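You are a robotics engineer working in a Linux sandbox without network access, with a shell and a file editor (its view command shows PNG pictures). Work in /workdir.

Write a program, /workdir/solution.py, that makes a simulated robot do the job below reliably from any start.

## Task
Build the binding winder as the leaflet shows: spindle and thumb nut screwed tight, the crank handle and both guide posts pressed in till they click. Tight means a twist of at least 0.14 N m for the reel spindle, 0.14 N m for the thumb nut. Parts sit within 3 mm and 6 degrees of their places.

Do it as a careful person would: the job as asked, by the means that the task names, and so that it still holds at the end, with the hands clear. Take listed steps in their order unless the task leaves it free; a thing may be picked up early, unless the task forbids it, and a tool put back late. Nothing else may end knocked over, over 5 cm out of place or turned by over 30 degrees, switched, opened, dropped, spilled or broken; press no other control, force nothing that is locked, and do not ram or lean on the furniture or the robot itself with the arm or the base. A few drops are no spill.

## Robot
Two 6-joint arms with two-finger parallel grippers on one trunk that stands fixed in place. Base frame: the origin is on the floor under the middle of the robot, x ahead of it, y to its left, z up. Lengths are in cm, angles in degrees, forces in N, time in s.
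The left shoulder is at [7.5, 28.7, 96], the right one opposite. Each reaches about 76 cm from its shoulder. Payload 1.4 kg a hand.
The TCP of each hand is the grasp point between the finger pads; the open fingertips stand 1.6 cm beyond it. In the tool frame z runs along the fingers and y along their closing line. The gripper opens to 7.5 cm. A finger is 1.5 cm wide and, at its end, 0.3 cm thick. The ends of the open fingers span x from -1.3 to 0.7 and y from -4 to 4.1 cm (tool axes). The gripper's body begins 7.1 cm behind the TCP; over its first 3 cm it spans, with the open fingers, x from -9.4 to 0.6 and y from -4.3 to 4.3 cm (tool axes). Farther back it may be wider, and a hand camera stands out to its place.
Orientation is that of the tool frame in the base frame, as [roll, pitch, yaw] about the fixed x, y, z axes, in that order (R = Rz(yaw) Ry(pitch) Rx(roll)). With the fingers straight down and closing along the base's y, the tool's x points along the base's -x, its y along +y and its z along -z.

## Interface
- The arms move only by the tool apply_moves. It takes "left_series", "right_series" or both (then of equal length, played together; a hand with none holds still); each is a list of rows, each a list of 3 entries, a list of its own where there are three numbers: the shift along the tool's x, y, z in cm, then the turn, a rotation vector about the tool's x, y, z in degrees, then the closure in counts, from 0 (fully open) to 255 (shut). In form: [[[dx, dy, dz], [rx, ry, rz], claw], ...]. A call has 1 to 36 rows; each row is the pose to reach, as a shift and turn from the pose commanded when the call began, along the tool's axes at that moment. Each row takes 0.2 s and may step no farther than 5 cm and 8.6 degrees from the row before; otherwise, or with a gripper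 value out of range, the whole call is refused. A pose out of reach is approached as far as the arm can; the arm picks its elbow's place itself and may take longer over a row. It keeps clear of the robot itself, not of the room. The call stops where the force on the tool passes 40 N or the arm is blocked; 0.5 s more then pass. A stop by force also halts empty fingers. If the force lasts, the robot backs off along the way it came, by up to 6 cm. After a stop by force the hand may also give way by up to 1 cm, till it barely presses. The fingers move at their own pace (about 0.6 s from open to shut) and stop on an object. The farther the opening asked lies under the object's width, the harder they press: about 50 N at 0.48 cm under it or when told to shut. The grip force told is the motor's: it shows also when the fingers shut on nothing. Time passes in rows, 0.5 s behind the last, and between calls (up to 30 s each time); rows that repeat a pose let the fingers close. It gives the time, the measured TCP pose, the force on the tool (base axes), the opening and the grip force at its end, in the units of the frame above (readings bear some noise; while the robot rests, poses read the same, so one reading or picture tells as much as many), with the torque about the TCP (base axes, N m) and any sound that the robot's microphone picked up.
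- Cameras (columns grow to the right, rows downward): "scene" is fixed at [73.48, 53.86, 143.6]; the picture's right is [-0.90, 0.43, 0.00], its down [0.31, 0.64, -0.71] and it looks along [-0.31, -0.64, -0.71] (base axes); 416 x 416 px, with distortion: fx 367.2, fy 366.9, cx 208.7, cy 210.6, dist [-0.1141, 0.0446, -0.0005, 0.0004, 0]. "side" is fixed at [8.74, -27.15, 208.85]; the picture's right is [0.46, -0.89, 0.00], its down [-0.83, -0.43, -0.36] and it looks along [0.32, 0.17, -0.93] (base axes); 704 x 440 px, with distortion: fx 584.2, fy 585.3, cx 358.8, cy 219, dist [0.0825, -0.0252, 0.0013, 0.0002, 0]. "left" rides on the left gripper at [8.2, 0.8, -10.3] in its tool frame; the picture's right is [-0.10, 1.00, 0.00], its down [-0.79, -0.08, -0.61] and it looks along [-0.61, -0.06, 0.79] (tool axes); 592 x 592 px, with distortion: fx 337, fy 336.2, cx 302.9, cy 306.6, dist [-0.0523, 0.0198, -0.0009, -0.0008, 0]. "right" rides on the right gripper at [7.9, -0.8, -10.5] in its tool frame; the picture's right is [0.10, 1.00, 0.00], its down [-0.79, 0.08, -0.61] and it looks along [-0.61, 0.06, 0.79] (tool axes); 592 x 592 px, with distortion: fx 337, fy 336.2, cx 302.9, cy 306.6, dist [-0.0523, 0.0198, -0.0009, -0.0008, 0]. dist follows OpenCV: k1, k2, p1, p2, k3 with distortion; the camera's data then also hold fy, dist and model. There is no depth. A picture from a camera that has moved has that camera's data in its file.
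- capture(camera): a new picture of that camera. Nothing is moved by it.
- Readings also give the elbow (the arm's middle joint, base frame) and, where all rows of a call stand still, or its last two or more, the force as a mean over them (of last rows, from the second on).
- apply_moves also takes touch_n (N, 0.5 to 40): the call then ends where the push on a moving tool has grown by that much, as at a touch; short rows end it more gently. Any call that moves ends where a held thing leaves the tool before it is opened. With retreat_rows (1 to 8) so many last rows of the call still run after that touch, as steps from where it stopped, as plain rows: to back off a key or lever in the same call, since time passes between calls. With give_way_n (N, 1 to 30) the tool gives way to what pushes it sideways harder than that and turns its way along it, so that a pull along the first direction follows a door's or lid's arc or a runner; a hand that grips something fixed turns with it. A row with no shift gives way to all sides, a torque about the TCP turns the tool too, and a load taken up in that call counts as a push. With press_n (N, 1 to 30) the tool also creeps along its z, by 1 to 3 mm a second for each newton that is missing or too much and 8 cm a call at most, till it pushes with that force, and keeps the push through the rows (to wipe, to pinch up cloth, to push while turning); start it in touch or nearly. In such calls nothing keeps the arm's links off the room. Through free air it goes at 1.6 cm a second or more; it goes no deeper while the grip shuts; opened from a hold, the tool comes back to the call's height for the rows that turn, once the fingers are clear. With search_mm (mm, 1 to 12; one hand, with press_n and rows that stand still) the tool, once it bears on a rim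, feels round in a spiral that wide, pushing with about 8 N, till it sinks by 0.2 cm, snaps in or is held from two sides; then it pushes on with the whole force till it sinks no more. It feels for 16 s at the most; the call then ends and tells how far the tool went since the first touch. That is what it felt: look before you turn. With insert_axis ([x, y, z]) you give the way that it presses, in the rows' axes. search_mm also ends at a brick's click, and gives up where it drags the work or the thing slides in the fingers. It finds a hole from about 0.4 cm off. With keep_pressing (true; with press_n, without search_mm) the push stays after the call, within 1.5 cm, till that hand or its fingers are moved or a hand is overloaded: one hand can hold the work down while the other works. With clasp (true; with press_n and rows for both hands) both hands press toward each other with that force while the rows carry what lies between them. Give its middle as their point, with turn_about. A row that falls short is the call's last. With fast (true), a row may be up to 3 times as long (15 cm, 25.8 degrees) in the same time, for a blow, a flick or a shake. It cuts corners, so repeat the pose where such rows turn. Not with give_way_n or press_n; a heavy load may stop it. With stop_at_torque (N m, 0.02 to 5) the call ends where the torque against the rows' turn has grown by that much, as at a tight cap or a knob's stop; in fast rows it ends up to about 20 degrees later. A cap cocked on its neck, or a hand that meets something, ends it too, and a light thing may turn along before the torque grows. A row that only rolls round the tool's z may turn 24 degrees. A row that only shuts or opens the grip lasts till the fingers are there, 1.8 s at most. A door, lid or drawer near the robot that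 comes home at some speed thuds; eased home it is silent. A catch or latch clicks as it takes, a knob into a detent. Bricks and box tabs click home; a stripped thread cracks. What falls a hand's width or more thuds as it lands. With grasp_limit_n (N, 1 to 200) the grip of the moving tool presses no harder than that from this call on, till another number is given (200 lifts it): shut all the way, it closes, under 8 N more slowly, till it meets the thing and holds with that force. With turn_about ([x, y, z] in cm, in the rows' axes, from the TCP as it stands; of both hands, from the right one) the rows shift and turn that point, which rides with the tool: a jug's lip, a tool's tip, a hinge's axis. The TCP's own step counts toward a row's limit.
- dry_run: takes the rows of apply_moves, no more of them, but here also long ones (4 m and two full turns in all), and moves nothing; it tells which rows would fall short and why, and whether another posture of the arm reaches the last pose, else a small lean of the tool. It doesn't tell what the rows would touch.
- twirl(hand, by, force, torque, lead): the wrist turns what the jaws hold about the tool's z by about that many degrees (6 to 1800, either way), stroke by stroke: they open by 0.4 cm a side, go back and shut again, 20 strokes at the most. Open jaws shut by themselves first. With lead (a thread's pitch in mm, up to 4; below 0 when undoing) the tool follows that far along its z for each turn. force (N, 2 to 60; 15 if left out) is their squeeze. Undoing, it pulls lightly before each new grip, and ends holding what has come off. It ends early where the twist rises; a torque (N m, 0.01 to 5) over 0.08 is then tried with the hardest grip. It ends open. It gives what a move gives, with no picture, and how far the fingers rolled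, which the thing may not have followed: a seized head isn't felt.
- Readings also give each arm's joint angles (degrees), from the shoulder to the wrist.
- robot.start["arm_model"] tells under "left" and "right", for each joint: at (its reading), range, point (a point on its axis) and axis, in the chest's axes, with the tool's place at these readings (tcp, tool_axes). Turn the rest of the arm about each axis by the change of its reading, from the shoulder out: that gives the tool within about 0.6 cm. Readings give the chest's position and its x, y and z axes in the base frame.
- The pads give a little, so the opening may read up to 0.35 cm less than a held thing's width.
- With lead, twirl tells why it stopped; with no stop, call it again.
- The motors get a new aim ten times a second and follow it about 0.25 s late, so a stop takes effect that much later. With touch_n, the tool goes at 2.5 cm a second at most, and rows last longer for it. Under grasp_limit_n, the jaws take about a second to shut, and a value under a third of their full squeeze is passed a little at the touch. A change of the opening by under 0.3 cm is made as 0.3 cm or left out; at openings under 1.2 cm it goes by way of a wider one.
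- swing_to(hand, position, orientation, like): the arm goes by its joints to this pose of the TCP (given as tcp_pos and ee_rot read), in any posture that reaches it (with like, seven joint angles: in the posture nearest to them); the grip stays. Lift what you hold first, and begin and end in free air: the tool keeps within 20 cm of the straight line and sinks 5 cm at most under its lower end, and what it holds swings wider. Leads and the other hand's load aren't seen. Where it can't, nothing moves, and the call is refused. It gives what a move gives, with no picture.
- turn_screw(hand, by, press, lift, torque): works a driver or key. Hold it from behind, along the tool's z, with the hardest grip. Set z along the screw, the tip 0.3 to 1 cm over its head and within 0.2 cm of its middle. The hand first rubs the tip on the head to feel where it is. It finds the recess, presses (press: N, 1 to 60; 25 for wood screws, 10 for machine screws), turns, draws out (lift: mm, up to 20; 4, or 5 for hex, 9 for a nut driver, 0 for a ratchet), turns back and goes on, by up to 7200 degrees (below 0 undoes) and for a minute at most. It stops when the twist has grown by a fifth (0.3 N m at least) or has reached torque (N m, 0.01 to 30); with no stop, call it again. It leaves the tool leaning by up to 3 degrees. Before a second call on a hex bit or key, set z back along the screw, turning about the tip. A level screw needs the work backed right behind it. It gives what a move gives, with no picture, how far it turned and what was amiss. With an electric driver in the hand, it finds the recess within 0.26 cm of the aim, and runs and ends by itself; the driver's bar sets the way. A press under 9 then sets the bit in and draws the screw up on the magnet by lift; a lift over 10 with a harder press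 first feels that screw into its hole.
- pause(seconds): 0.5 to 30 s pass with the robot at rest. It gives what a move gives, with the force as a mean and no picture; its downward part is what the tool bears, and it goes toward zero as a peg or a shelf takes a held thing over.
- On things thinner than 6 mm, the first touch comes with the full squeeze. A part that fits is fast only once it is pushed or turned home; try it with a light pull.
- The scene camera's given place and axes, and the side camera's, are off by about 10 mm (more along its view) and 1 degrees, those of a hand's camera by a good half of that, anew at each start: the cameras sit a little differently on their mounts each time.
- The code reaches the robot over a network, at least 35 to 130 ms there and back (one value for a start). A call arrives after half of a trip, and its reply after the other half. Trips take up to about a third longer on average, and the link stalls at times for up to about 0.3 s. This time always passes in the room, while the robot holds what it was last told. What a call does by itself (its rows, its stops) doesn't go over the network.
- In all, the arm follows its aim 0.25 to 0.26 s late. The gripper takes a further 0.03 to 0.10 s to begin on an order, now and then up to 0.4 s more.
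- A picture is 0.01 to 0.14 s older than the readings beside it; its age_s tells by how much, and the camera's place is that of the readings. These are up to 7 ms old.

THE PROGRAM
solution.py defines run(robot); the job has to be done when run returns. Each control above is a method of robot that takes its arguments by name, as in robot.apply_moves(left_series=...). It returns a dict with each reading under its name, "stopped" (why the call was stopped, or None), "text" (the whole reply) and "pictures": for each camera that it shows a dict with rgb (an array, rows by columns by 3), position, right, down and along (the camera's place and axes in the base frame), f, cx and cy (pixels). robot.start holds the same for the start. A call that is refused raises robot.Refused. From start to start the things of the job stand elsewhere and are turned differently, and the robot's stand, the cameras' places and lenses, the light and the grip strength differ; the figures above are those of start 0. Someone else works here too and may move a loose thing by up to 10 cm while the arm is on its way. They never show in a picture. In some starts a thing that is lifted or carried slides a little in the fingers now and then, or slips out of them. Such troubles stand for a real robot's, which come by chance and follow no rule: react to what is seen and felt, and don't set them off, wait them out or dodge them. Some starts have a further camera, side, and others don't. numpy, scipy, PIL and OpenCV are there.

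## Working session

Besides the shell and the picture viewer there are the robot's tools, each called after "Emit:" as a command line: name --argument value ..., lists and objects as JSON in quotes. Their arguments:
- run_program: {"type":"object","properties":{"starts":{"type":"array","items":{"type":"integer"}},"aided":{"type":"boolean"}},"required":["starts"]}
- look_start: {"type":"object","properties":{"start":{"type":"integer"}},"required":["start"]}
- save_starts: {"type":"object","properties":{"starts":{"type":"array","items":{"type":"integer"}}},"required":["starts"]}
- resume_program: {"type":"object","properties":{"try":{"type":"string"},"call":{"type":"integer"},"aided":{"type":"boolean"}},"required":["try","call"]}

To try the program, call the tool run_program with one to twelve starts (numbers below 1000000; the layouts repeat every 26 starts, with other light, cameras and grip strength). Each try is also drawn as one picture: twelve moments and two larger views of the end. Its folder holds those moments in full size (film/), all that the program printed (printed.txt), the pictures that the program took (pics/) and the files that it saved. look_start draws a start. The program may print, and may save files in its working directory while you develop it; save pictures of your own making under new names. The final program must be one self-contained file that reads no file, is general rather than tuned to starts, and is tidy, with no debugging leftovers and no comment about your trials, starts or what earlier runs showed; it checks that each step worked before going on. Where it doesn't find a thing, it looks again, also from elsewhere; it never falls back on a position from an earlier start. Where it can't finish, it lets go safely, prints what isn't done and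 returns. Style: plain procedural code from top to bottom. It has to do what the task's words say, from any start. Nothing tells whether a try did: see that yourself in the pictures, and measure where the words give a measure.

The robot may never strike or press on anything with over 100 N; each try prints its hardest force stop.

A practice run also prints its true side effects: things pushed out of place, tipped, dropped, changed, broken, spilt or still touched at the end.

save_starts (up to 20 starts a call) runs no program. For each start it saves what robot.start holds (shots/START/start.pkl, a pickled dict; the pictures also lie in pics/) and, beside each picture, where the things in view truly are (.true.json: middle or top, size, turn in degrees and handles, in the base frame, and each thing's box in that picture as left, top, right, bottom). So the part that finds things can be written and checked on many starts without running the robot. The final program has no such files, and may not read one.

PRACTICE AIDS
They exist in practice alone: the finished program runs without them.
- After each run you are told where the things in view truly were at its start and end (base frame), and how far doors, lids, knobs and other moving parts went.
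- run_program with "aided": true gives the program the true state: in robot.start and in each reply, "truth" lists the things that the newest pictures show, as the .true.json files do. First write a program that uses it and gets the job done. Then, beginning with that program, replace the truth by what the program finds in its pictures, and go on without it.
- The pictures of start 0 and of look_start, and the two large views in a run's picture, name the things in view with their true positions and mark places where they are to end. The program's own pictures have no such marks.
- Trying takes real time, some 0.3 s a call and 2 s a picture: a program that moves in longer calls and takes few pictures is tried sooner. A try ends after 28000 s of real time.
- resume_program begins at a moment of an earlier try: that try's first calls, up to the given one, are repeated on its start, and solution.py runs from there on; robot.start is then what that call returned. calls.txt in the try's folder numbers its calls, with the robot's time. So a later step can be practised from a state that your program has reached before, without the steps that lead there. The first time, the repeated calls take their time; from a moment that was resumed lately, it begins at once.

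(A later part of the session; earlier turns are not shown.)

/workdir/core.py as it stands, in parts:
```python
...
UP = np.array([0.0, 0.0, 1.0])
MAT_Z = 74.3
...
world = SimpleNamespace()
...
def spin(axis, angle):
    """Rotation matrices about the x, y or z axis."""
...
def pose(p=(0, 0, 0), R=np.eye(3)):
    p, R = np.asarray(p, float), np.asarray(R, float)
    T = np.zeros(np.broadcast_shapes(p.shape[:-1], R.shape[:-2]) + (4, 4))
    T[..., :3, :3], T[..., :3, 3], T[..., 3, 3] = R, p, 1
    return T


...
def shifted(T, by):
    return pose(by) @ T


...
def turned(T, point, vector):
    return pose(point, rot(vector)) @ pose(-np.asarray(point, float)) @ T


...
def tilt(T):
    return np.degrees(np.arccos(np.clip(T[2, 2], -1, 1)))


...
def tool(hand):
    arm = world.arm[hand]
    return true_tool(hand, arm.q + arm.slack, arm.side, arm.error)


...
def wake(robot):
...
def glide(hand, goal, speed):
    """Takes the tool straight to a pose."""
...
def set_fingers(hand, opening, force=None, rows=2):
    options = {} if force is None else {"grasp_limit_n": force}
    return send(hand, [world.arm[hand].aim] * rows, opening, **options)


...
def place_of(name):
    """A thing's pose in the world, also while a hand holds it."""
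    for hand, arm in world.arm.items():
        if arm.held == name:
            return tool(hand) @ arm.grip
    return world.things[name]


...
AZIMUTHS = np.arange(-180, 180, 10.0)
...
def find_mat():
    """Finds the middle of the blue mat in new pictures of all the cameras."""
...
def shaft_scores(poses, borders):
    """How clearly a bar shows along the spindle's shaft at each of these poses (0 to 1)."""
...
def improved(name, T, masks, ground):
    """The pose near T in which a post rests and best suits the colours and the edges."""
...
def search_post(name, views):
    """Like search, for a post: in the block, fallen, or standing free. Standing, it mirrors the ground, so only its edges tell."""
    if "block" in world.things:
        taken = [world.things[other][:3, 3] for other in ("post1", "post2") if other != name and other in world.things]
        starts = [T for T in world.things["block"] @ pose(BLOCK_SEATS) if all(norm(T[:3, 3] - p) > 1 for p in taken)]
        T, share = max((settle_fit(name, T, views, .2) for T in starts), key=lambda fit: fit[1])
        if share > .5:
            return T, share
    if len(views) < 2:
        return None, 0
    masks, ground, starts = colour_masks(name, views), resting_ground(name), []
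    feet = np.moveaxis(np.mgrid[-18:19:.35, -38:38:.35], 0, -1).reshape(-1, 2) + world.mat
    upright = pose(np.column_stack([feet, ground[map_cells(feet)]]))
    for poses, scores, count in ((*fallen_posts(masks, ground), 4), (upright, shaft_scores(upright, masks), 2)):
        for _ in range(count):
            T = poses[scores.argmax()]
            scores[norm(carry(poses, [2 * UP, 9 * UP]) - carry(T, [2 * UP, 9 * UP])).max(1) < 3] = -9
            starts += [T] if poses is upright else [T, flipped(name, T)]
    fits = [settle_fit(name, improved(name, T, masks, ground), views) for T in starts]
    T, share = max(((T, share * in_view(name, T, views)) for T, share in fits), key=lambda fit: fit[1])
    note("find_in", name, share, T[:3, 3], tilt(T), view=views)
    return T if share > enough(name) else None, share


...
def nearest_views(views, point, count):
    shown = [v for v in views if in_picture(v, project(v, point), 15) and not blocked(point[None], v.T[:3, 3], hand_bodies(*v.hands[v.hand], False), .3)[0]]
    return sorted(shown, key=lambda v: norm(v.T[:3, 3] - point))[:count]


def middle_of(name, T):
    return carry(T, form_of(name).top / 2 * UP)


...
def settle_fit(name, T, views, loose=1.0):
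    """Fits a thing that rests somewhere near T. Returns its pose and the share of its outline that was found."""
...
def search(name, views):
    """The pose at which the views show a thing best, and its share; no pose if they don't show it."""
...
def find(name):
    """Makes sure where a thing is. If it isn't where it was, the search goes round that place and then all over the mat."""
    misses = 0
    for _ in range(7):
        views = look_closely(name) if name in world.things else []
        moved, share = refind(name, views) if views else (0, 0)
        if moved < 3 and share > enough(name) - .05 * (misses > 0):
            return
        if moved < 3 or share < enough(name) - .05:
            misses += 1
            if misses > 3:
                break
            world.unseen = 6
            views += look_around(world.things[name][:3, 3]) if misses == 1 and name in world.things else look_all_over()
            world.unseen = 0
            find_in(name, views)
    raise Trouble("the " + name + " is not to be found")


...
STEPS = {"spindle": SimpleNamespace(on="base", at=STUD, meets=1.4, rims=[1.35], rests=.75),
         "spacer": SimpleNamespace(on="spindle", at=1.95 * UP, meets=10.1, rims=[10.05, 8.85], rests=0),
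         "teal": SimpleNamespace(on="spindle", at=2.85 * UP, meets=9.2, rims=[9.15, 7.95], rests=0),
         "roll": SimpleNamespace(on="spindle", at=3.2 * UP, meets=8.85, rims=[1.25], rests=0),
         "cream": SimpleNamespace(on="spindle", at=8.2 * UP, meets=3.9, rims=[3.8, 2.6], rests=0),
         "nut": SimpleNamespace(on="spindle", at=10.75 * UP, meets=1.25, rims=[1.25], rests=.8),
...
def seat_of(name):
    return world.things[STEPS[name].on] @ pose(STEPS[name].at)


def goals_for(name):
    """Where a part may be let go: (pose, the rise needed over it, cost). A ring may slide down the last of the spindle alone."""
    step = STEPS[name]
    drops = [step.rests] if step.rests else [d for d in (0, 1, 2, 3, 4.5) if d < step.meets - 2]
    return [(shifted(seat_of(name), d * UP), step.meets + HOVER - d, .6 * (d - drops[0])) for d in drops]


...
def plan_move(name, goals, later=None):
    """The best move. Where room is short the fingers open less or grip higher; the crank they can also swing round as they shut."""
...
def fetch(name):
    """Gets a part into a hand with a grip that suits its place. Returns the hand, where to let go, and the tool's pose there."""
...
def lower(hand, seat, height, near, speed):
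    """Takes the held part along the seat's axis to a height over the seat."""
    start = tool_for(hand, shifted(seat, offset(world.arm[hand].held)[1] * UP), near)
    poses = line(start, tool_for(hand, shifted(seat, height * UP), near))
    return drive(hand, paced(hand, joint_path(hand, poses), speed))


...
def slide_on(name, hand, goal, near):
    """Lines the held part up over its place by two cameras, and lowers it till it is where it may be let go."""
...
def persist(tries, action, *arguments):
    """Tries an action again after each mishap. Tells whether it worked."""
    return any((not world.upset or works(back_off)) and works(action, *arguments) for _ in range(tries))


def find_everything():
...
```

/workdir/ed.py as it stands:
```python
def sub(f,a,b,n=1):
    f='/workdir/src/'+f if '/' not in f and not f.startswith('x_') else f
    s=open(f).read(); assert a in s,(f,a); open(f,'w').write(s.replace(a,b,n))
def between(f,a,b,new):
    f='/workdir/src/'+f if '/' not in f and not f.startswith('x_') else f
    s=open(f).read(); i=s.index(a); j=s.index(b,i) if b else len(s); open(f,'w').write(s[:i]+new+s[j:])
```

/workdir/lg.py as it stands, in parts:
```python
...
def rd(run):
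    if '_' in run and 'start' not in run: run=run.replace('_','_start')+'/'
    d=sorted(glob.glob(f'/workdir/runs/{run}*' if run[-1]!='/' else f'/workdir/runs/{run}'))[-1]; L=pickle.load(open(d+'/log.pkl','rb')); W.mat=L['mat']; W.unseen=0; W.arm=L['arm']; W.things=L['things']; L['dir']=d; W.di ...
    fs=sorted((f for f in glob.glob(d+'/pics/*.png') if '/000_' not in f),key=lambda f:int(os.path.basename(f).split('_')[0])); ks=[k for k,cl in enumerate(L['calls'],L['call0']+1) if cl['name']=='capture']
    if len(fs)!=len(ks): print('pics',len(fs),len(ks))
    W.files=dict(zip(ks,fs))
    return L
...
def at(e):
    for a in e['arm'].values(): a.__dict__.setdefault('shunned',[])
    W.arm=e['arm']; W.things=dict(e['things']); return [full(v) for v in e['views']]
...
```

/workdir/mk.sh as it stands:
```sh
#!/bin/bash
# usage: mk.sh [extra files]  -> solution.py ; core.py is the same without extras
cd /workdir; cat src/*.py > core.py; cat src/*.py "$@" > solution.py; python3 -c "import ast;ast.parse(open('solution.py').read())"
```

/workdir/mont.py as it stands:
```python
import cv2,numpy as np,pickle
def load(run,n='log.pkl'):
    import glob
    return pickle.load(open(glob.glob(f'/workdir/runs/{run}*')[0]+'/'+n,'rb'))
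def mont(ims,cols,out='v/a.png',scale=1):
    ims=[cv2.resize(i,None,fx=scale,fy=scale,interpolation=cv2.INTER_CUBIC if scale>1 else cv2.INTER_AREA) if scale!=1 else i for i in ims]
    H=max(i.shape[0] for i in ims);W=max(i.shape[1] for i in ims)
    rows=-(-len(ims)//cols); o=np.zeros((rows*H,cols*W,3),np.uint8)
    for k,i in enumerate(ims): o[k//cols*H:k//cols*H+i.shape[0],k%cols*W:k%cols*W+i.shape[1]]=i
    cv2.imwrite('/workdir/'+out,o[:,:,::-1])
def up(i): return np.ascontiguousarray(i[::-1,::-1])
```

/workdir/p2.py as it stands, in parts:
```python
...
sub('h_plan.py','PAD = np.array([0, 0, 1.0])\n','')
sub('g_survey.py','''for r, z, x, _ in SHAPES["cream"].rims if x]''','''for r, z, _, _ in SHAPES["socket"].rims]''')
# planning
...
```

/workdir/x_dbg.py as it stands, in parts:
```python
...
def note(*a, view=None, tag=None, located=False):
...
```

Emit:
run_program --starts '[14,15,16,17,18,19,20,21,22,23,24,25]' --aided true

```text
start 14: the program ran to its end; ended at 1858 s after 681 calls; force stops 0; side effects: none; picture: runs/054_start14/film.png
truly, at the start (base frame, cm): spacer ring middle [33.1, 10.2, 74.7], turned -15.0 degrees; teal reel flange middle [53.8, 16.0, 75.1], turned -156.0 degrees; pink binding roll middle [31.9, 18.1, 77.2], turned 148.0 degrees; cream reel flange middle [51.0, -42.1, 75.5], turned -26.0 degrees; reel spindle middle [37.8, -14.1, 75.5], turned -71.0 degrees; thumb nut middle [62.3, -15.8, 75.0], turned 76.0 degrees; crank handle middle [34.3, -23.4, 75.2], turned 26.0 degrees; guide post middle [38.2, -27.3, 80.3], turned -90.0 degrees; guide post middle [38.2, -31.5, 80.3], turned -90.0 degrees; post block middle [38.2, -31.5, 75.2], turned -90.0 degrees; blue class mat middle [48.2, -8.0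, 74.1], turned -90.0 degrees; winder base middle [51.7, -8.0, 76.3], turned -90.0 degrees
truly, at the end (base frame, cm): spacer ring middle [51.8, -12.4, 79.5], turned -57.0 degrees; teal reel flange middle [51.8, -12.4, 80.7], turned -180.0 degrees; pink binding roll middle [51.8, -12.5, 83.2], turned 104.0 degrees; cream reel flange middle [51.7, -12.5, 86.5], turned -89.0 degrees; reel spindle middle [51.8, -12.5, 83.1], turned -174.0 degrees; thumb nut middle [51.8, -12.5, 88.6], turned 22.0 degrees; crank handle middle [51.8, -17.0, 88.5], turned -136.0 degrees; guide post middle [54.3, -2.0, 81.4], turned -60.0 degrees; guide post middle [49.3, 2.0, 81.4], turned 138.0 degrees; post block middle [38.3, -31.5, 75.2], turned -90.0 degrees
drops ['crank', 'post2', 'spacer']
201 spacer test drop 0.53 from 14  
509 crank test drop 0.74 from 17  
609 post2 test drop 0.35 from 16  
636 post2 the post2 is no longer where it was  
The winder is built.

start 15: the program ran to its end; ended at 3192 s after 1191 calls; force stops 0; side effects: winder nut on the floor; picture: runs/054_start15/film.png
truly, at the start (base frame, cm): spacer ring middle [38.2, 22.3, 74.7], turned -141.0 degrees; teal reel flange middle [62.2, 37.8, 75.1], turned -175.0 degrees; pink binding roll middle [63.7, 20.0, 77.2], turned 94.0 degrees; cream reel flange middle [51.6, -26.1, 75.5], turned -8.0 degrees; reel spindle middle [29.9, -13.9, 75.1], turned -176.0 degrees; thumb nut middle [40.8, 3.0, 75.0], turned 131.0 degrees; crank handle middle [62.3, -11.1, 75.1], turned -25.0 degrees; guide post middle [38.2, -12.3, 80.3], turned -90.0 degrees; guide post middle [38.2, -16.5, 80.3], turned -90.0 degrees; post block middle [38.2, -16.5, 75.2], turned -90.0 degrees; blue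 class mat middle [48.2, 7.0, 74.1], turned -90.0 degrees; winder base middle [51.7, 7.0, 76.3], turned -90.0 degrees
truly, at the end (base frame, cm): spacer ring middle [51.6, 2.4, 79.5], turned -161.0 degrees; teal reel flange middle [51.6, 2.5, 80.7], turned 139.0 degrees; pink binding roll middle [51.6, 2.5, 83.2], turned 73.0 degrees; cream reel flange middle [51.6, 2.4, 86.5], turned -93.0 degrees; reel spindle middle [51.6, 2.4, 83.1], turned -160.0 degrees; thumb nut middle [-222.7, 90.1, 0.8], turned -122.0 degrees; crank handle middle [62.3, -11.1, 75.1], turned -25.0 degrees; guide post middle [38.2, -12.3, 80.3], turned -90.0 degrees; guide post middle [38.2, -16.5, 80.3], turned -90.0 degrees; post block middle [38.2, -16.5, 75.2], turned -90.0 degrees
drops ['nut', 'post2', 'teal']
249 teal test drop 0.52 from 14  
376 nut test drop 0.33 from 15  
510 nut the nut is not to be found  
644 nut the nut is not to be found  
777 nut the nut is not to be found  
911 nut the nut is not to be found  
1045 nut the nut is not to be found  
1182 nut the nut is not to be found  
Not done: nut, crank, post1, post2 (the nut is not to be found)

start 16: the program ran to its end; ended at 1884 s after 689 calls; force stops 0; side effects: none; picture: runs/054_start16/film.png
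truly, at the start (base frame, cm): spacer ring middle [48.5, 32.1, 74.7], turned -48.0 degrees; teal reel flange middle [65.1, 33.0, 75.1], turned -107.0 degrees; pink binding roll middle [37.6, 1.8, 77.2], turned -169.0 degrees; cream reel flange middle [59.1, -31.9, 75.5], turned 96.0 degrees; reel spindle middle [66.9, -18.2, 75.5], turned 19.0 degrees; thumb nut middle [36.4, -12.2, 75.0], turned 104.0 degrees; crank handle middle [37.0, -7.5, 75.1], turned 166.0 degrees; guide post middle [43.2, -17.3, 80.3], turned -90.0 degrees; guide post middle [43.2, -21.5, 80.3], turned -90.0 degrees; blue class mat middle [53.2, 2.0, 74.1], turned -90.0 degrees; winder base middle [56.7, 2.0, 76.3], turned -90.0 degrees; post block middle [43.2, -21.5, 75.2], turned -90.0 degrees
truly, at the end (base frame, cm): spacer ring middle [56.4, -2.7, 79.5], turned -99.0 degrees; teal reel flange middle [56.4, -2.7, 80.7], turned -148.0 degrees; pink binding roll middle [56.4, -2.7, 83.2], turned -180.0 degrees; cream reel flange middle [56.4, -2.7, 86.5], turned -91.0 degrees; reel spindle middle [56.4, -2.8, 83.1], turned 116.0 degrees; thumb nut middle [56.4, -2.8, 88.6], turned -90.0 degrees; crank handle middle [56.3, -7.2, 88.5], turned -167.0 degrees; guide post middle [58.9, 7.8, 81.4], turned -59.0 degrees; guide post middle [53.9, 11.7, 81.4], turned -176.0 degrees; post block middle [43.1, -21.6, 75.2], turned -90.0 degrees
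drops ['nut', 'post2', 'spacer']
227 spacer test drop 0.33 from 9  
394 nut test drop 0.60 from 15  
637 post2 test drop 0.37 from 21  
The winder is built.

start 17: the program ran to its end; ended at 1895 s after 675 calls; force stops 0; side effects: none; picture: runs/054_start17/film.png
truly, at the start (base frame, cm): spacer ring middle [26.9, 11.7, 74.7], turned 108.0 degrees; teal reel flange middle [29.6, 31.4, 75.1], turned -154.0 degrees; pink binding roll middle [27.7, 3.5, 77.2], turned -92.0 degrees; cream reel flange middle [46.2, -23.5, 75.5], turned -90.0 degrees; reel spindle middle [30.5, -27.1, 75.5], turned 64.0 degrees; thumb nut middle [56.6, -23.7, 75.0], turned -25.0 degrees; crank handle middle [33.6, -8.7, 75.8], turned 71.0 degrees; guide post middle [33.2, -12.3, 80.3], turned -90.0 degrees; guide post middle [33.2, -16.5, 80.3], turned -90.0 degrees; post block middle [33.2, -16.5, 75.2], turned -90.0 degrees; blue class mat middle [43.2, 7.0, 74.1], turned -90.0 degrees; winder base middle [46.7, 7.0, 76.3], turned -90.0 degrees
truly, at the end (base frame, cm): spacer ring middle [46.6, 2.7, 79.5], turned -92.0 degrees; teal reel flange middle [46.6, 2.7, 80.7], turned 96.0 degrees; pink binding roll middle [46.6, 2.6, 83.2], turned -62.0 degrees; cream reel flange middle [46.6, 2.6, 86.5], turned -89.0 degrees; reel spindle middle [46.6, 2.6, 83.1], turned 172.0 degrees; thumb nut middle [46.6, 2.6, 88.6], turned -4.0 degrees; crank handle middle [46.6, -1.9, 88.5], turned -134.0 degrees; guide post middle [44.3, 17.1, 81.4], turned 106.0 degrees; guide post middle [49.2, 13.1, 81.4], turned -40.0 degrees; post block middle [33.2, -16.6, 75.2], turned -90.0 degrees
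drops ['crank', 'post2', 'teal']
192 spacer no free way for the right arm  
244 teal test drop 0.50 from 10  
524 crank test drop 1.13 from 16  
622 post2 test drop 0.30 from 17  
The winder is built.

start 18: the program ran to its end; ended at 2044 s after 718 calls; force stops 0; side effects: none; picture: runs/054_start18/film.png
truly, at the start (base frame, cm): spacer ring middle [46.3, 10.7, 74.7], turned -41.0 degrees; teal reel flange middle [68.3, 34.8, 75.1], turned 107.0 degrees; pink binding roll middle [52.2, 33.9, 77.2], turned 104.0 degrees; cream reel flange middle [64.1, -24.2, 75.5], turned -16.0 degrees; reel spindle middle [45.2, 3.9, 75.5], turned -132.0 degrees; thumb nut middle [46.7, -1.8, 75.0], turned 161.0 degrees; crank handle middle [42.5, -11.8, 75.1], turned -42.0 degrees; guide post middle [48.2, -12.3, 80.3], turned -90.0 degrees; guide post middle [48.2, -16.5, 80.3], turned -90.0 degrees; post block middle [48.2, -16.5, 75.2], turned -90.0 degrees
truly, at the end (base frame, cm): spacer ring middle [61.2, 1.8, 79.5], turned -54.0 degrees; teal reel flange middle [61.3, 1.8, 80.7], turned 73.0 degrees; pink binding roll middle [61.2, 1.8, 83.2], turned 69.0 degrees; cream reel flange middle [61.2, 1.8, 86.5], turned -91.0 degrees; reel spindle middle [61.2, 1.8, 83.1], turned 162.0 degrees; thumb nut middle [61.2, 1.8, 88.6], turned 166.0 degrees; crank handle middle [61.1, -2.7, 88.5], turned 121.0 degrees; guide post middle [64.2, 12.1, 81.4], turned -64.0 degrees; guide post middle [59.4, 16.4, 81.4], turned -88.0 degrees
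drops ['crank', 'post2', 'teal']
263 teal test drop 0.42 from 12  
547 crank test drop 0.79 from 21  
651 post2 test drop 0.50 from 21  
The winder is built.

start 19: the program ran to its end; ended at 1990 s after 703 calls; force stops 0; side effects: none; picture: runs/054_start19/film.png
truly, at the start (base frame, cm): spacer ring middle [29.2, -12.3, 74.7], turned 66.0 degrees; teal reel flange middle [54.9, 28.5, 75.1], turned -150.0 degrees; pink binding roll middle [49.4, 15.4, 77.2], turned 12.0 degrees; cream reel flange middle [49.8, -32.9, 75.5], turned -18.0 degrees; reel spindle middle [33.9, -2.9, 75.5], turned 128.0 degrees; thumb nut middle [31.5, 8.4, 75.0], turned -54.0 degrees; crank handle middle [27.8, -38.5, 75.1], turned -66.0 degrees; guide post middle [33.2, -22.3, 80.3], turned -90.0 degrees; guide post middle [33.2, -26.5, 80.3], turned -90.0 degrees; post block middle [33.2, -26.5, 75.2], turned -90.0 degrees; blue class mat middle [43.2, -3.0, 74.1], turned -90.0 degrees; winder base middle [46.7, -3.0, 76.3], turned -90.0 degrees
truly, at the end (base frame, cm): spacer ring middle [46.6, -7.5, 79.5], turned 61.0 degrees; teal reel flange middle [46.6, -7.5, 80.7], turned 164.0 degrees; pink binding roll middle [46.7, -7.5, 83.2], turned -17.0 degrees; cream reel flange middle [46.6, -7.5, 86.5], turned -91.0 degrees; reel spindle middle [46.7, -7.5, 83.1], turned 88.0 degrees; thumb nut middle [46.7, -7.5, 88.6], turned -173.0 degrees; crank handle middle [46.6, -12.0, 88.5], turned -143.0 degrees; guide post middle [49.2, 3.0, 81.4], turned 90.0 degrees; guide post middle [44.2, 7.0, 81.4], turned -29.0 degrees; post block middle [33.3, -26.4, 75.2], turned -90.0 degrees
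drops ['nut', 'post1', 'roll']
270 roll test drop 0.14 from 6  
363 nut test drop 0.39 from 10  
623 post1 test drop 0.79 from 20  
The winder is built.

start 20: the program ran to its end; ended at 1810 s after 602 calls; force stops 0; side effects: none; picture: runs/054_start20/film.png
truly, at the start (base frame, cm): spacer ring middle [45.5, 20.7, 74.7], turned -93.0 degrees; teal reel flange middle [56.1, 21.5, 75.1], turned -90.0 degrees; pink binding roll middle [35.8, 2.8, 77.2], turned -19.0 degrees; cream reel flange middle [50.5, -37.8, 75.5], turned -161.0 degrees; reel spindle middle [62.0, -31.6, 75.5], turned 112.0 degrees; thumb nut middle [44.1, -22.5, 75.0], turned 123.0 degrees; crank handle middle [32.8, -7.1, 75.1], turned 58.0 degrees; guide post middle [38.2, -22.3, 80.3], turned -90.0 degrees; guide post middle [38.2, -26.5, 80.3], turned -90.0 degrees; post block middle [38.2, -26.5, 75.2], turned -90.0 degrees; blue class mat middle [48.2, -3.0, 74.1], turned -90.0 degrees; winder base middle [51.7, -3.0, 76.3], turned -90.0 degrees
truly, at the end (base frame, cm): spacer ring middle [51.6, -7.6, 79.5], turned 61.0 degrees; teal reel flange middle [51.6, -7.5, 80.7], turned -128.0 degrees; pink binding roll middle [51.6, -7.5, 83.2], turned -39.0 degrees; cream reel flange middle [51.6, -7.6, 86.5], turned -91.0 degrees; reel spindle middle [51.6, -7.5, 83.1], turned 54.0 degrees; thumb nut middle [51.6, -7.5, 88.6], turned -49.0 degrees; crank handle middle [68.2, -11.8, 74.9], turned -145.0 degrees; guide post middle [38.2, -22.3, 80.3], turned -90.0 degrees; guide post middle [38.2, -26.5, 80.3], turned -90.0 degrees; post block middle [38.2, -26.5, 75.2], turned -90.0 degrees
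drops ['crank', 'post2', 'spacer']
223 spacer test drop 0.50 from 15  
524 crank test drop 0.50 from 14  
539 crank no hand gets at the crank  
550 crank no hand gets at the crank  
561 crank no hand gets at the crank  
572 crank no hand gets at the crank  
583 crank no hand gets at the crank  
594 crank no hand gets at the crank  
Not done: crank, post1, post2 (no hand gets at the crank)

start 21: the program ran to its end; ended at 3687 s after 1305 calls; force stops 0; side effects: winder knob on the floor; picture: runs/054_start21/film.png
truly, at the start (base frame, cm): spacer ring middle [39.3, 26.3, 74.7], turned 16.0 degrees; teal reel flange middle [63.0, 27.8, 75.1], turned 178.0 degrees; pink binding roll middle [32.9, -2.9, 77.2], turned -64.0 degrees; cream reel flange middle [48.0, -37.9, 75.5], turned -4.0 degrees; reel spindle middle [35.4, -16.2, 75.5], turned 45.0 degrees; thumb nut middle [55.0, -19.8, 75.0], turned 51.0 degrees; crank handle middle [31.5, -35.1, 75.1], turned 106.0 degrees; guide post middle [38.2, -22.3, 80.3], turned -90.0 degrees; guide post middle [38.2, -26.5, 80.3], turned -90.0 degrees; post block middle [38.2, -26.5, 75.2], turned -90.0 degrees; blue class mat middle [48.2, -3.0, 74.1], turned -90.0 degrees; winder base middle [51.7, -3.0, 76.3], turned -90.0 degrees
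truly, at the end (base frame, cm): spacer ring middle [51.5, -7.5, 79.5], turned 26.0 degrees; teal reel flange middle [51.4, -7.6, 80.7], turned 137.0 degrees; pink binding roll middle [51.5, -7.5, 83.2], turned -98.0 degrees; cream reel flange middle [51.5, -7.5, 86.5], turned -92.0 degrees; reel spindle middle [51.5, -7.5, 83.1], turned 112.0 degrees; thumb nut middle [51.5, -7.5, 88.6], turned 51.0 degrees; crank handle middle [24.3, -42.4, 0.9], turned 179.0 degrees; guide post middle [38.2, -22.3, 80.3], turned -90.0 degrees; guide post middle [38.2, -26.5, 80.3], turned -90.0 degrees; post block middle [38.2, -26.5, 75.2], turned -90.0 degrees
drops ['crank', 'post1', 'roll']
294 roll test drop 0.93 from 21  
491 crank test drop 0.16 from 8  
626 crank the crank is not to be found  
759 crank the crank is not to be found  
893 crank the crank is not to be found  
1027 crank the crank is not to be found  
1161 crank the crank is not to be found  
1296 crank the crank is not to be found  
Not done: crank, post1, post2 (the crank is not to be found)

start 22: the program ran to its end; ended at 3846 s after 1369 calls; force stops 0; side effects: none; picture: runs/054_start22/film.png
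truly, at the start (base frame, cm): spacer ring middle [36.2, -10.4, 74.7], turned 131.0 degrees; teal reel flange middle [64.2, 19.5, 75.1], turned -90.0 degrees; pink binding roll middle [41.1, 9.1, 77.2], turned 15.0 degrees; cream reel flange middle [56.2, -33.5, 75.5], turned -90.0 degrees; reel spindle middle [43.0, -16.2, 75.5], turned -116.0 degrees; thumb nut middle [69.4, -27.3, 75.0], turned -25.0 degrees; crank handle middle [51.9, -24.0, 75.1], turned -101.0 degrees; guide post middle [43.2, -22.3, 80.3], turned -90.0 degrees; guide post middle [43.2, -26.5, 80.3], turned -90.0 degrees; post block middle [43.2, -26.5, 75.2], turned -90.0 degrees; blue class mat middle [53.2, -3.0, 74.1], turned -90.0 degrees; winder base middle [56.7, -3.0, 76.3], turned -90.0 degrees
truly, at the end (base frame, cm): spacer ring middle [56.8, -7.8, 79.5], turned 124.0 degrees; teal reel flange middle [56.8, -7.8, 80.7], turned -122.0 degrees; pink binding roll middle [56.8, -7.7, 83.2], turned -16.0 degrees; cream reel flange middle [56.8, -7.8, 86.5], turned -90.0 degrees; reel spindle middle [56.8, -7.8, 83.1], turned 112.0 degrees; thumb nut middle [56.8, -7.8, 88.6], turned -6.0 degrees; crank handle middle [56.8, -12.3, 88.5], turned -76.0 degrees; guide post middle [60.7, 2.6, 81.9], turned -57.0 degrees; guide post middle [43.2, -26.4, 80.3], turned -90.0 degrees; post block middle [43.2, -26.4, 75.2], turned -90.0 degrees
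drops ['crank', 'post1', 'spacer']
203 spacer test drop 0.16 from 7  
511 crank test drop 0.37 from 11  
583 post1 test drop 1.07 from 5  
713 post1 the post1 is not to be found  
842 post1 the post1 is not to be found  
972 post1 the post1 is not to be found  
1102 post1 the post1 is not to be found  
1231 post1 the post1 is not to be found  
1361 post1 the post1 is not to be found  
Not done: post1, post2 (the post1 is not to be found)

start 23: the program ran to its end; ended at 1855 s after 664 calls; force stops 0; side effects: none; picture: runs/054_start23/film.png
truly, at the start (base frame, cm): spacer ring middle [59.9, 24.6, 74.7], turned 160.0 degrees; teal reel flange middle [60.4, 35.8, 75.1], turned -82.0 degrees; pink binding roll middle [39.5, 6.3, 77.2], turned 166.0 degrees; cream reel flange middle [51.2, -23.5, 75.5], turned -90.0 degrees; reel spindle middle [40.8, -31.6, 75.3], turned 159.0 degrees; thumb nut middle [56.2, -9.8, 75.0], turned 124.0 degrees; crank handle middle [43.1, -10.0, 75.1], turned -132.0 degrees; guide post middle [38.2, -12.3, 80.3], turned -90.0 degrees; guide post middle [38.2, -16.5, 80.3], turned -90.0 degrees; post block middle [38.2, -16.5, 75.2], turned -90.0 degrees; blue class mat middle [48.2, 7.0, 74.1], turned -90.0 degrees; winder base middle [51.7, 7.0, 76.3], turned -90.0 degrees
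truly, at the end (base frame, cm): spacer ring middle [51.6, 2.5, 79.5], turned 130.0 degrees; teal reel flange middle [51.6, 2.6, 80.7], turned -123.0 degrees; pink binding roll middle [51.6, 2.5, 83.2], turned 166.0 degrees; cream reel flange middle [51.6, 2.5, 86.5], turned -90.0 degrees; reel spindle middle [51.6, 2.5, 83.1], turned -159.0 degrees; thumb nut middle [51.6, 2.5, 88.6], turned 108.0 degrees; crank handle middle [51.6, -2.0, 88.5], turned -167.0 degrees; guide post middle [54.2, 13.0, 81.4], turned -59.0 degrees; guide post middle [49.2, 17.0, 81.4], turned 60.0 degrees; post block middle [38.2, -16.6, 75.2], turned -90.0 degrees
drops ['nut', 'post2', 'teal']
240 teal test drop 0.74 from 19  
320 cream the cream slipped out of the fingers  
383 nut test drop 0.14 from 5  
613 post2 test drop 0.51 from 19  
The winder is built.

start 24: the program ran to its end; ended at 1068 s after 384 calls; force stops 0; side effects: none; picture: runs/054_start24/film.png
truly, at the start (base frame, cm): spacer ring middle [41.6, 27.1, 74.7], turned 90.0 degrees; teal reel flange middle [68.8, 38.5, 75.1], turned 45.0 degrees; pink binding roll middle [50.6, 36.7, 77.2], turned 47.0 degrees; cream reel flange middle [61.2, -23.5, 75.5], turned -90.0 degrees; reel spindle middle [44.1, 8.1, 75.5], turned 132.0 degrees; thumb nut middle [42.7, -1.6, 75.0], turned -2.0 degrees; crank handle middle [68.6, -8.3, 75.1], turned 85.0 degrees; guide post middle [48.2, -12.3, 80.3], turned -90.0 degrees; guide post middle [48.2, -16.5, 80.3], turned -90.0 degrees; post block middle [48.2, -16.5, 75.2], turned -90.0 degrees; blue class mat middle [58.2, 7.0, 74.1], turned -90.0 degrees; winder base middle [61.7, 7.0, 76.3], turned -90.0 degrees
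truly, at the end (base frame, cm): spacer ring middle [59.7, 3.1, 79.5], turned 49.0 degrees; teal reel flange middle [59.7, 3.1, 80.7], turned -23.0 degrees; pink binding roll middle [78.4, 20.5, 76.8], turned -3.0 degrees; cream reel flange middle [61.2, -23.5, 75.5], turned -90.0 degrees; reel spindle middle [59.7, 3.1, 83.1], turned 139.0 degrees; thumb nut middle [42.7, -1.6, 75.0], turned -2.0 degrees; crank handle middle [68.6, -8.3, 75.2], turned 86.0 degrees; guide post middle [48.2, -12.3, 80.3], turned -90.0 degrees; guide post middle [48.2, -16.5, 80.3], turned -90.0 degrees
drops ['nut', 'post2', 'roll']
287 roll test drop 0.51 from 13  
302 roll no hand gets at the roll  
316 roll no hand gets at the roll  
330 roll no hand gets at the roll  
344 roll no hand gets at the roll  
358 roll no hand gets at the roll  
372 roll no hand gets at the roll  
Not done: roll, cream, nut, crank, post1, post2 (no hand gets at the roll)

start 25: the program ran to its end; ended at 4092 s after 1402 calls; force stops 0; side effects: none; picture: runs/054_start25/film.png
truly, at the start (base frame, cm): spacer ring middle [53.0, 29.7, 74.7], turned -106.0 degrees; teal reel flange middle [64.2, 29.5, 75.1], turned -90.0 degrees; pink binding roll middle [44.7, 13.3, 77.2], turned 5.0 degrees; cream reel flange middle [54.3, -25.8, 75.5], turned 176.0 degrees; reel spindle middle [68.0, -16.3, 75.4], turned -45.0 degrees; thumb nut middle [42.8, 7.0, 75.0], turned -63.0 degrees; crank handle middle [42.6, -33.7, 74.9], turned -174.0 degrees; guide post middle [43.2, -12.3, 80.3], turned -90.0 degrees; guide post middle [43.2, -16.5, 80.3], turned -90.0 degrees; blue class mat middle [53.2, 7.0, 74.1], turned -90.0 degrees; winder base middle [56.7, 7.0, 76.3],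 turned -90.0 degrees; post block middle [43.2, -16.5, 75.2], turned -90.0 degrees
truly, at the end (base frame, cm): spacer ring middle [56.4, 2.4, 79.5], turned -107.0 degrees; teal reel flange middle [56.4, 2.5, 80.7], turned -112.0 degrees; pink binding roll middle [56.4, 2.5, 83.2], turned 86.0 degrees; cream reel flange middle [56.4, 2.5, 86.5], turned -91.0 degrees; reel spindle middle [56.4, 2.4, 83.1], turned -131.0 degrees; thumb nut middle [56.4, 2.4, 88.6], turned -63.0 degrees; crank handle middle [56.3, -2.0, 88.5], turned 98.0 degrees; guide post middle [43.2, -12.3, 80.3], turned -90.0 degrees; guide post middle [-1.6, -17.4, 5.3], turned 109.0 degrees
drops ['crank', 'post1', 'roll']
292 roll test drop 0.17 from 10  
534 crank test drop 0.05 from 5  
586 post1 test drop 0.24 from 16  
723 post1 the post1 is not to be found  
856 post1 the post1 is not to be found  
989 post1 the post1 is not to be found  
1122 post1 the post1 is not to be found  
1256 post1 the post1 is not to be found  
1393 post1 the post1 is not to be found  
Not done: post1, post2 (the post1 is not to be found)
```

```bash
cd /workdir; python3 lg.py 054_22 t 580 715 guess,base | cut -c1-200; python3 lg.py 054_22 p 595,596,597,598,599,600 3 9 450
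```

```text
581 sight post1 .00 .78 [.08 -1.18 -.09 -.19 .02 .1] 1.26 T(43.2 -22.2 83.2 -90 0) T(43.2 -26.4 80.3 -90 0)
583 TROUBLE post1 test drop 1.07 from 5 T(60.7 2.6 81.9 -57 17) T(43.2 -26.4 80.3 -90 0)
588 confirm base .70 [.01 .01 .04 -.02 -. -.] T(56.8 -3.3 76.3 -90 0)
590 confirm block .98 [.01 -.01 -.01 -.01 .05 .] T(43.2 -26.4 75.2 -90 0)
594 inspect post1 .37 [. -1.6 .12] T(60.7 2.6 81.9 -57 17) T(43.2 -26.4 80.3 -90 0)
596 confirm post1 .15 [. -. . -.03 -.01 .] T(60.7 2.6 81.9 -57 17) T(43.2 -26.4 80.3 -90 0)
606 find_in post1 .23 [61.01 2.97 77.11] .01 T(60.7 2.6 81.9 -57 17) T(43.2 -26.4 80.3 -90 0)
608 confirm post1 .23 [-. . -.01 .29 .05 .] T(60.7 2.6 81.9 -57 17) T(43.2 -26.4 80.3 -90 0)
658 find_in post1 .33 [63.82 3.54 75.9] .00 T(60.7 2.6 81.9 -57 17) T(43.2 -26.4 80.3 -90 0)
660 confirm post1 .25 [-. . . .38 -.01 .] T(60.7 2.6 81.9 -57 17) T(43.2 -26.4 80.3 -90 0)
711 find_in post1 .28 [60.44 3.07 77.11] .02 T(60.7 2.6 81.9 -57 17) T(43.2 -26.4 80.3 -90 0)
713 confirm post1 .27 [-. . -. .33 .02 .] T(60.7 2.6 81.9 -57 17) T(43.2 -26.4 80.3 -90 0)
713 TROUBLE post1 the post1 is not to be found T(60.7 2.6 81.9 -57 17) T(43.2 -26.4 80.3 -90 0)
```

View /workdir/v/a.png

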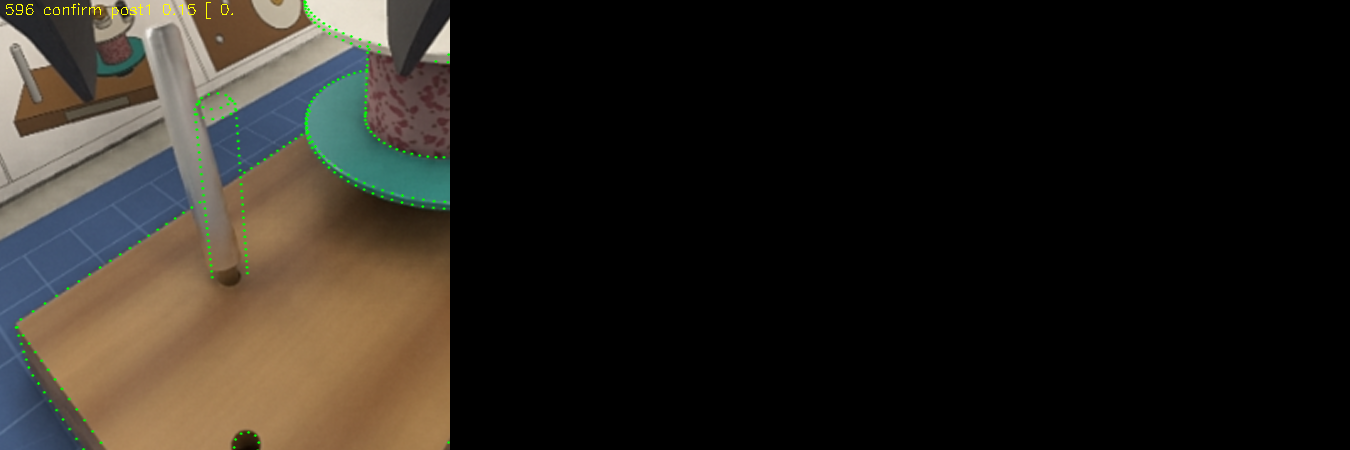

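```bash
cd /workdir; python3 - <<'E'
from ed import *
sub('g_survey.py','''    """Like search, for a post: in the block, fallen, or standing free. Standing, it mirrors the ground, so only its edges tell."""''','''    """Like search, for a post: in the block, fallen, standing free or leaning in its hole.

    On its end it mirrors the ground, so there only its edges tell."""''')
sub('g_survey.py','''    fits = [settle_fit(name, improved(name, T, masks, ground), views) for T in starts]
''','''    leaning = seat_of(name) @ pose(1.2 * UP, spin(2, AZIMUTHS[:, None]) @ spin(1, np.arange(3, 40, 3))).reshape(-1, 4, 4) @ pose(-.45 * UP)
    starts = [improved(name, T, masks, ground) for T in starts] + [leaning[shaft_scores(leaning, masks).argmax()]]
    fits = [settle_fit(name, T, views) for T in starts]
''')
sub('g_survey.py','if misses > 3:','if misses > (3 if world.surveys < 7 else 1):')
E
./mk.sh x_dbg.py; cat > t88.py <<'E'
import lg,numpy as np,core as c,sys,time
from core import *
L=lg.rd('054_22')
for e in L['log']:
    if e['text'].startswith(('find_in post1',)) and 590<e['call']<720:
        views=lg.at(e); t=time.time()
        T,s=search('post1',views)
        print(e['call'],len(views),s,None if T is None else (middle_of('post1',T)-seat_of('post1')[:3,3],tilt(T)),time.time()-t)
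        if T is not None:
            print('   two views',settle_fit('post1',T,nearest_views(views,middle_of('post1',T),2))[1])
            world.things['post1']=T; world.arms_apart=5.8; p=plan_move('post1',goals_for('post1')); print('   plan',p.cost,p.final,p.hand,p.hold.height)
E
python3 t88.py
cat > x_lean.py <<'E'

def real_run(robot):
    wake(robot)
    world.things, world.clicked, world.off_thread, world.to_do = {}, set(), set(), list(STEPS)
    world.upset = world.trying = world.doubted = None
    world.surveys = 0
    find_mat()
    find_everything()
    name = 'post1'
    rnd = np.random.default_rng(int(world.things['base'][0, 3] * 100000))
    find(name)
    hand, goal, near = fetch(name)
    slide_on(name, hand, goal, near)
    seat = seat_of(name)
    lower(hand, seat, .85, near, .3)
    a = rnd.uniform(0, 6.28)
    start = tool(hand)
    glide(hand, turned(start, seat[:3, 3] + 1.2 * UP, 13 * np.array([np.cos(a), np.sin(a), 0])), .3)
    T = place_of(name)
    world.things[name], world.arm[hand].held = shifted(T, (MAT_Z - T[2, 3]) * UP), None
    set_fingers(hand, 7.5, 200)
    world.upset = 'test'
    note('TROUBLE', name, 'test lean')
    print(persist(4, do_step, name), world.upset)
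    persist(3, clear_hands)
E
./mk.sh x_dbg.py x_lean.py
```

```text
606 5 0.6410700381537512 (array([ 1.48, -0.06,  6.01]), np.float64(16.70757211158128)) 5.75386643409729
   two views 0.5487186502507979
   plan 0.5883202146825794 True left 9.3
658 25 0.6850297112145683 (array([ 1.46, -0.05,  6.05]), np.float64(16.721123225622687)) 11.213980197906494
   two views 0.6537373737373737
   plan 0.5849633382808138 True left 9.3
711 25 0.6532952659067496 (array([ 1.46, -0.05,  6.02]), np.float64(16.855448699141807)) 10.430147171020508
   two views 0.6212886597938144
   plan 0.5890210314979965 True left 9.3
```

Emit:
run_program --starts '[22,3,5,10]' --aided true

```text
start 22: the program ran to its end; ended at 304 s after 125 calls; force stops 0; side effects: none; picture: runs/055_start22/film.png
truly, at the start (base frame, cm): spacer ring middle [36.2, -10.4, 74.7], turned 131.0 degrees; teal reel flange middle [64.2, 19.5, 75.1], turned -90.0 degrees; pink binding roll middle [41.1, 9.1, 77.2], turned 15.0 degrees; cream reel flange middle [56.2, -33.5, 75.5], turned -90.0 degrees; reel spindle middle [43.0, -16.2, 75.5], turned -116.0 degrees; thumb nut middle [69.4, -27.3, 75.0], turned -25.0 degrees; crank handle middle [51.9, -24.0, 75.1], turned -101.0 degrees; guide post middle [43.2, -22.3, 80.3], turned -90.0 degrees; guide post middle [43.2, -26.5, 80.3], turned -90.0 degrees; post block middle [43.2, -26.5, 75.2], turned -90.0 degrees; blue class mat middle [53.2, -3.0, 74.1], turned -90.0 degrees; winder base middle [56.7, -3.0, 76.3], turned -90.0 degrees
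truly, at the end (base frame, cm): spacer ring middle [36.2, -10.4, 74.7], turned 131.0 degrees; teal reel flange middle [64.2, 19.5, 75.1], turned -90.0 degrees; pink binding roll middle [41.1, 9.1, 77.2], turned 15.0 degrees; cream reel flange middle [56.2, -33.5, 75.5], turned -90.0 degrees; reel spindle middle [43.0, -16.2, 75.5], turned -116.0 degrees; thumb nut middle [69.4, -27.3, 75.0], turned -25.0 degrees; crank handle middle [51.9, -24.0, 75.1], turned -101.0 degrees; guide post middle [59.2, 3.0, 81.4], turned -47.0 degrees; guide post middle [43.2, -26.6, 80.3], turned -90.0 degrees; post block middle [43.2, -26.6, 75.2], turned -90.0 degrees
80 post1 test lean 
True None

start 3: the program ran to its end; ended at 300 s after 127 calls; force stops 0; side effects: none; picture: runs/055_start3/film.png
truly, at the start (base frame, cm): spacer ring middle [35.5, 32.1, 74.7], turned 69.0 degrees; teal reel flange middle [56.4, 33.4, 75.1], turned -95.0 degrees; pink binding roll middle [44.4, 6.1, 77.2], turned 74.0 degrees; cream reel flange middle [56.2, -23.5, 75.5], turned -90.0 degrees; reel spindle middle [68.0, -5.4, 75.5], turned -21.0 degrees; thumb nut middle [37.8, -27.3, 75.0], turned -121.0 degrees; crank handle middle [33.3, -11.8, 74.8], turned -140.0 degrees; guide post middle [43.2, -12.3, 80.3], turned -90.0 degrees; guide post middle [43.2, -16.5, 80.3], turned -90.0 degrees; blue class mat middle [53.2, 7.0, 74.1], turned -90.0 degrees; winder base middle [56.7, 7.0, 76.3], turned -90.0 degrees; post block middle [43.2, -16.5, 75.2], turned -90.0 degrees
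truly, at the end (base frame, cm): spacer ring middle [35.5, 32.1, 74.7], turned 69.0 degrees; teal reel flange middle [56.4, 33.4, 75.1], turned -95.0 degrees; pink binding roll middle [44.4, 6.1, 77.2], turned 74.0 degrees; cream reel flange middle [56.2, -23.5, 75.5], turned -90.0 degrees; reel spindle middle [68.0, -5.4, 75.5], turned -21.0 degrees; thumb nut middle [37.8, -27.3, 75.0], turned -121.0 degrees; crank handle middle [33.3, -11.8, 74.8], turned -140.0 degrees; guide post middle [59.2, 13.0, 81.4], turned -60.0 degrees; guide post middle [43.2, -16.5, 80.3], turned -90.0 degrees
81 post1 test lean 
True None

start 5: the program ran to its end; ended at 309 s after 123 calls; force stops 0; side effects: none; picture: runs/055_start5/film.png
truly, at the start (base frame, cm): spacer ring middle [29.3, 3.8, 74.7], turned 177.0 degrees; teal reel flange middle [52.9, 28.3, 75.1], turned -131.0 degrees; pink binding roll middle [32.2, 24.0, 77.2], turned -44.0 degrees; cream reel flange middle [44.0, -33.6, 75.5], turned 162.0 degrees; reel spindle middle [56.9, -26.0, 75.5], turned -58.0 degrees; thumb nut middle [25.0, -19.1, 75.0], turned -108.0 degrees; crank handle middle [58.2, -19.5, 75.1], turned -49.0 degrees; guide post middle [33.2, -22.3, 80.3], turned -90.0 degrees; guide post middle [33.2, -26.5, 80.3], turned -90.0 degrees; post block middle [33.2, -26.5, 75.2], turned -90.0 degrees; blue class mat middle [43.2, -3.0, 74.1], turned -90.0 degrees; winder base middle [46.7, -3.0, 76.3], turned -90.0 degrees
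truly, at the end (base frame, cm): spacer ring middle [29.3, 3.8, 74.7], turned 177.0 degrees; teal reel flange middle [52.9, 28.3, 75.1], turned -131.0 degrees; pink binding roll middle [32.2, 24.0, 77.2], turned -44.0 degrees; cream reel flange middle [44.0, -33.6, 75.5], turned 162.0 degrees; reel spindle middle [56.9, -26.0, 75.5], turned -58.0 degrees; thumb nut middle [25.0, -19.1, 75.0], turned -108.0 degrees; crank handle middle [58.2, -19.5, 75.1], turned -49.0 degrees; guide post middle [33.2, -22.3, 80.3], turned -90.0 degrees; guide post middle [49.2, 3.0, 81.4], turned -56.0 degrees; post block middle [33.3, -26.5, 75.2], turned -90.0 degrees
79 post1 test lean 
True None

start 10: the program ran to its end; ended at 349 s after 146 calls; force stops 0; side effects: none; picture: runs/055_start10/film.png
truly, at the start (base frame, cm): spacer ring middle [45.4, -12.3, 74.7], turned -165.0 degrees; teal reel flange middle [45.0, -0.7, 75.1], turned 34.0 degrees; pink binding roll middle [50.8, 25.4, 77.2], turned -17.0 degrees; cream reel flange middle [61.2, -33.5, 75.5], turned -90.0 degrees; reel spindle middle [72.8, -27.6, 75.4], turned -53.0 degrees; thumb nut middle [50.8, -39.9, 75.0], turned 147.0 degrees; crank handle middle [43.3, -17.5, 75.1], turned 180.0 degrees; guide post middle [48.2, -22.3, 80.3], turned -90.0 degrees; guide post middle [48.2, -26.5, 80.3], turned -90.0 degrees; blue class mat middle [58.2, -3.0, 74.1], turned -90.0 degrees; post block middle [48.2, -26.5, 75.2], turned -90.0 degrees; winder base middle [61.7, -3.0, 76.3], turned -90.0 degrees
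truly, at the end (base frame, cm): spacer ring middle [45.4, -12.3, 74.7], turned -165.0 degrees; teal reel flange middle [45.0, -0.7, 75.1], turned 34.0 degrees; pink binding roll middle [50.8, 25.4, 77.2], turned -17.0 degrees; cream reel flange middle [61.2, -33.5, 75.5], turned -90.0 degrees; reel spindle middle [72.8, -27.6, 75.4], turned -53.0 degrees; thumb nut middle [50.8, -39.9, 75.0], turned 147.0 degrees; crank handle middle [43.3, -17.5, 75.1], turned 180.0 degrees; guide post middle [64.2, 3.0, 81.4], turned -58.0 degrees; guide post middle [48.2, -26.5, 80.3], turned -90.0 degrees; post block middle [48.2, -26.5, 75.2], turned -90.0 degrees
84 post1 test lean 
True None
```

```bash
cd /workdir; cat mkfinal.py; python3 mkfinal.py; wc final.py
```

```text
import ast,glob,re,builtins,sys
text=''.join(open(f).read() for f in sorted(glob.glob('/workdir/src/*.py')))
text=''.join(l for l in text.splitlines(True) if not re.match(r'\s+(note|checkpoint)\(',l))
tree=ast.parse(text)
top=set()
for n in tree.body:
    if isinstance(n,(ast.FunctionDef,ast.ClassDef)): top.add(n.name)
    elif isinstance(n,(ast.Import,ast.ImportFrom)): top|={a.asname or a.name for a in n.names}
    elif isinstance(n,ast.Assign): top|={x.id for t in n.targets for x in ast.walk(t) if isinstance(x,ast.Name) and isinstance(x.ctx,ast.Store)}
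loads={x.id for x in ast.walk(tree) if isinstance(x,ast.Name) and isinstance(x.ctx,ast.Load)}
print('unused top',top-loads-{'run'})
for f in tree.body:
    if isinstance(f,ast.FunctionDef):
        st={x.id for x in ast.walk(f) if isinstance(x,ast.Name) and isinstance(x.ctx,ast.Store)}|{a.arg for a in ast.walk(f) if isinstance(a,ast.arg)}|{g.name for g in ast.walk(f) if isinstance(g,(ast.FunctionDef,ast.ExceptHandler)) and g is not f and g.name}
        ld={x.id for x in ast.walk(f) if isinstance(x,ast.Name) and isinstance(x.ctx,ast.Load)}
        if st-ld-{'_'}: print(f.name,'unused',st-ld-{'_'})
        if ld-st-top-set(dir(builtins)): print(f.name,'UNDEFINED',ld-st-top-set(dir(builtins)))
at_st={x.attr for x in ast.walk(tree) if isinstance(x,ast.Attribute) and isinstance(x.ctx,ast.Store)}|{k.arg for x in ast.walk(tree) if isinstance(x,ast.Call) and getattr(x.func,'id','')=='SimpleNamespace' for k in x.keywords if k.arg}
at_ld={x.attr for x in ast.walk(tree) if isinstance(x,ast.Attribute) and isinstance(x.ctx,ast.Load)}
print('attrs never read',at_st-at_ld)
print([w for w in ('open(','pickle','truth','note(','checkpoint','traceback','debug','time.') if w in text], len(text.splitlines()), max(map(len,text.splitlines())))
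open('/workdir/final.py','w').write(text)
unused top set()
attrs never read set()
['time.'] 2377 164
  2377  15691 116123 final.py
```

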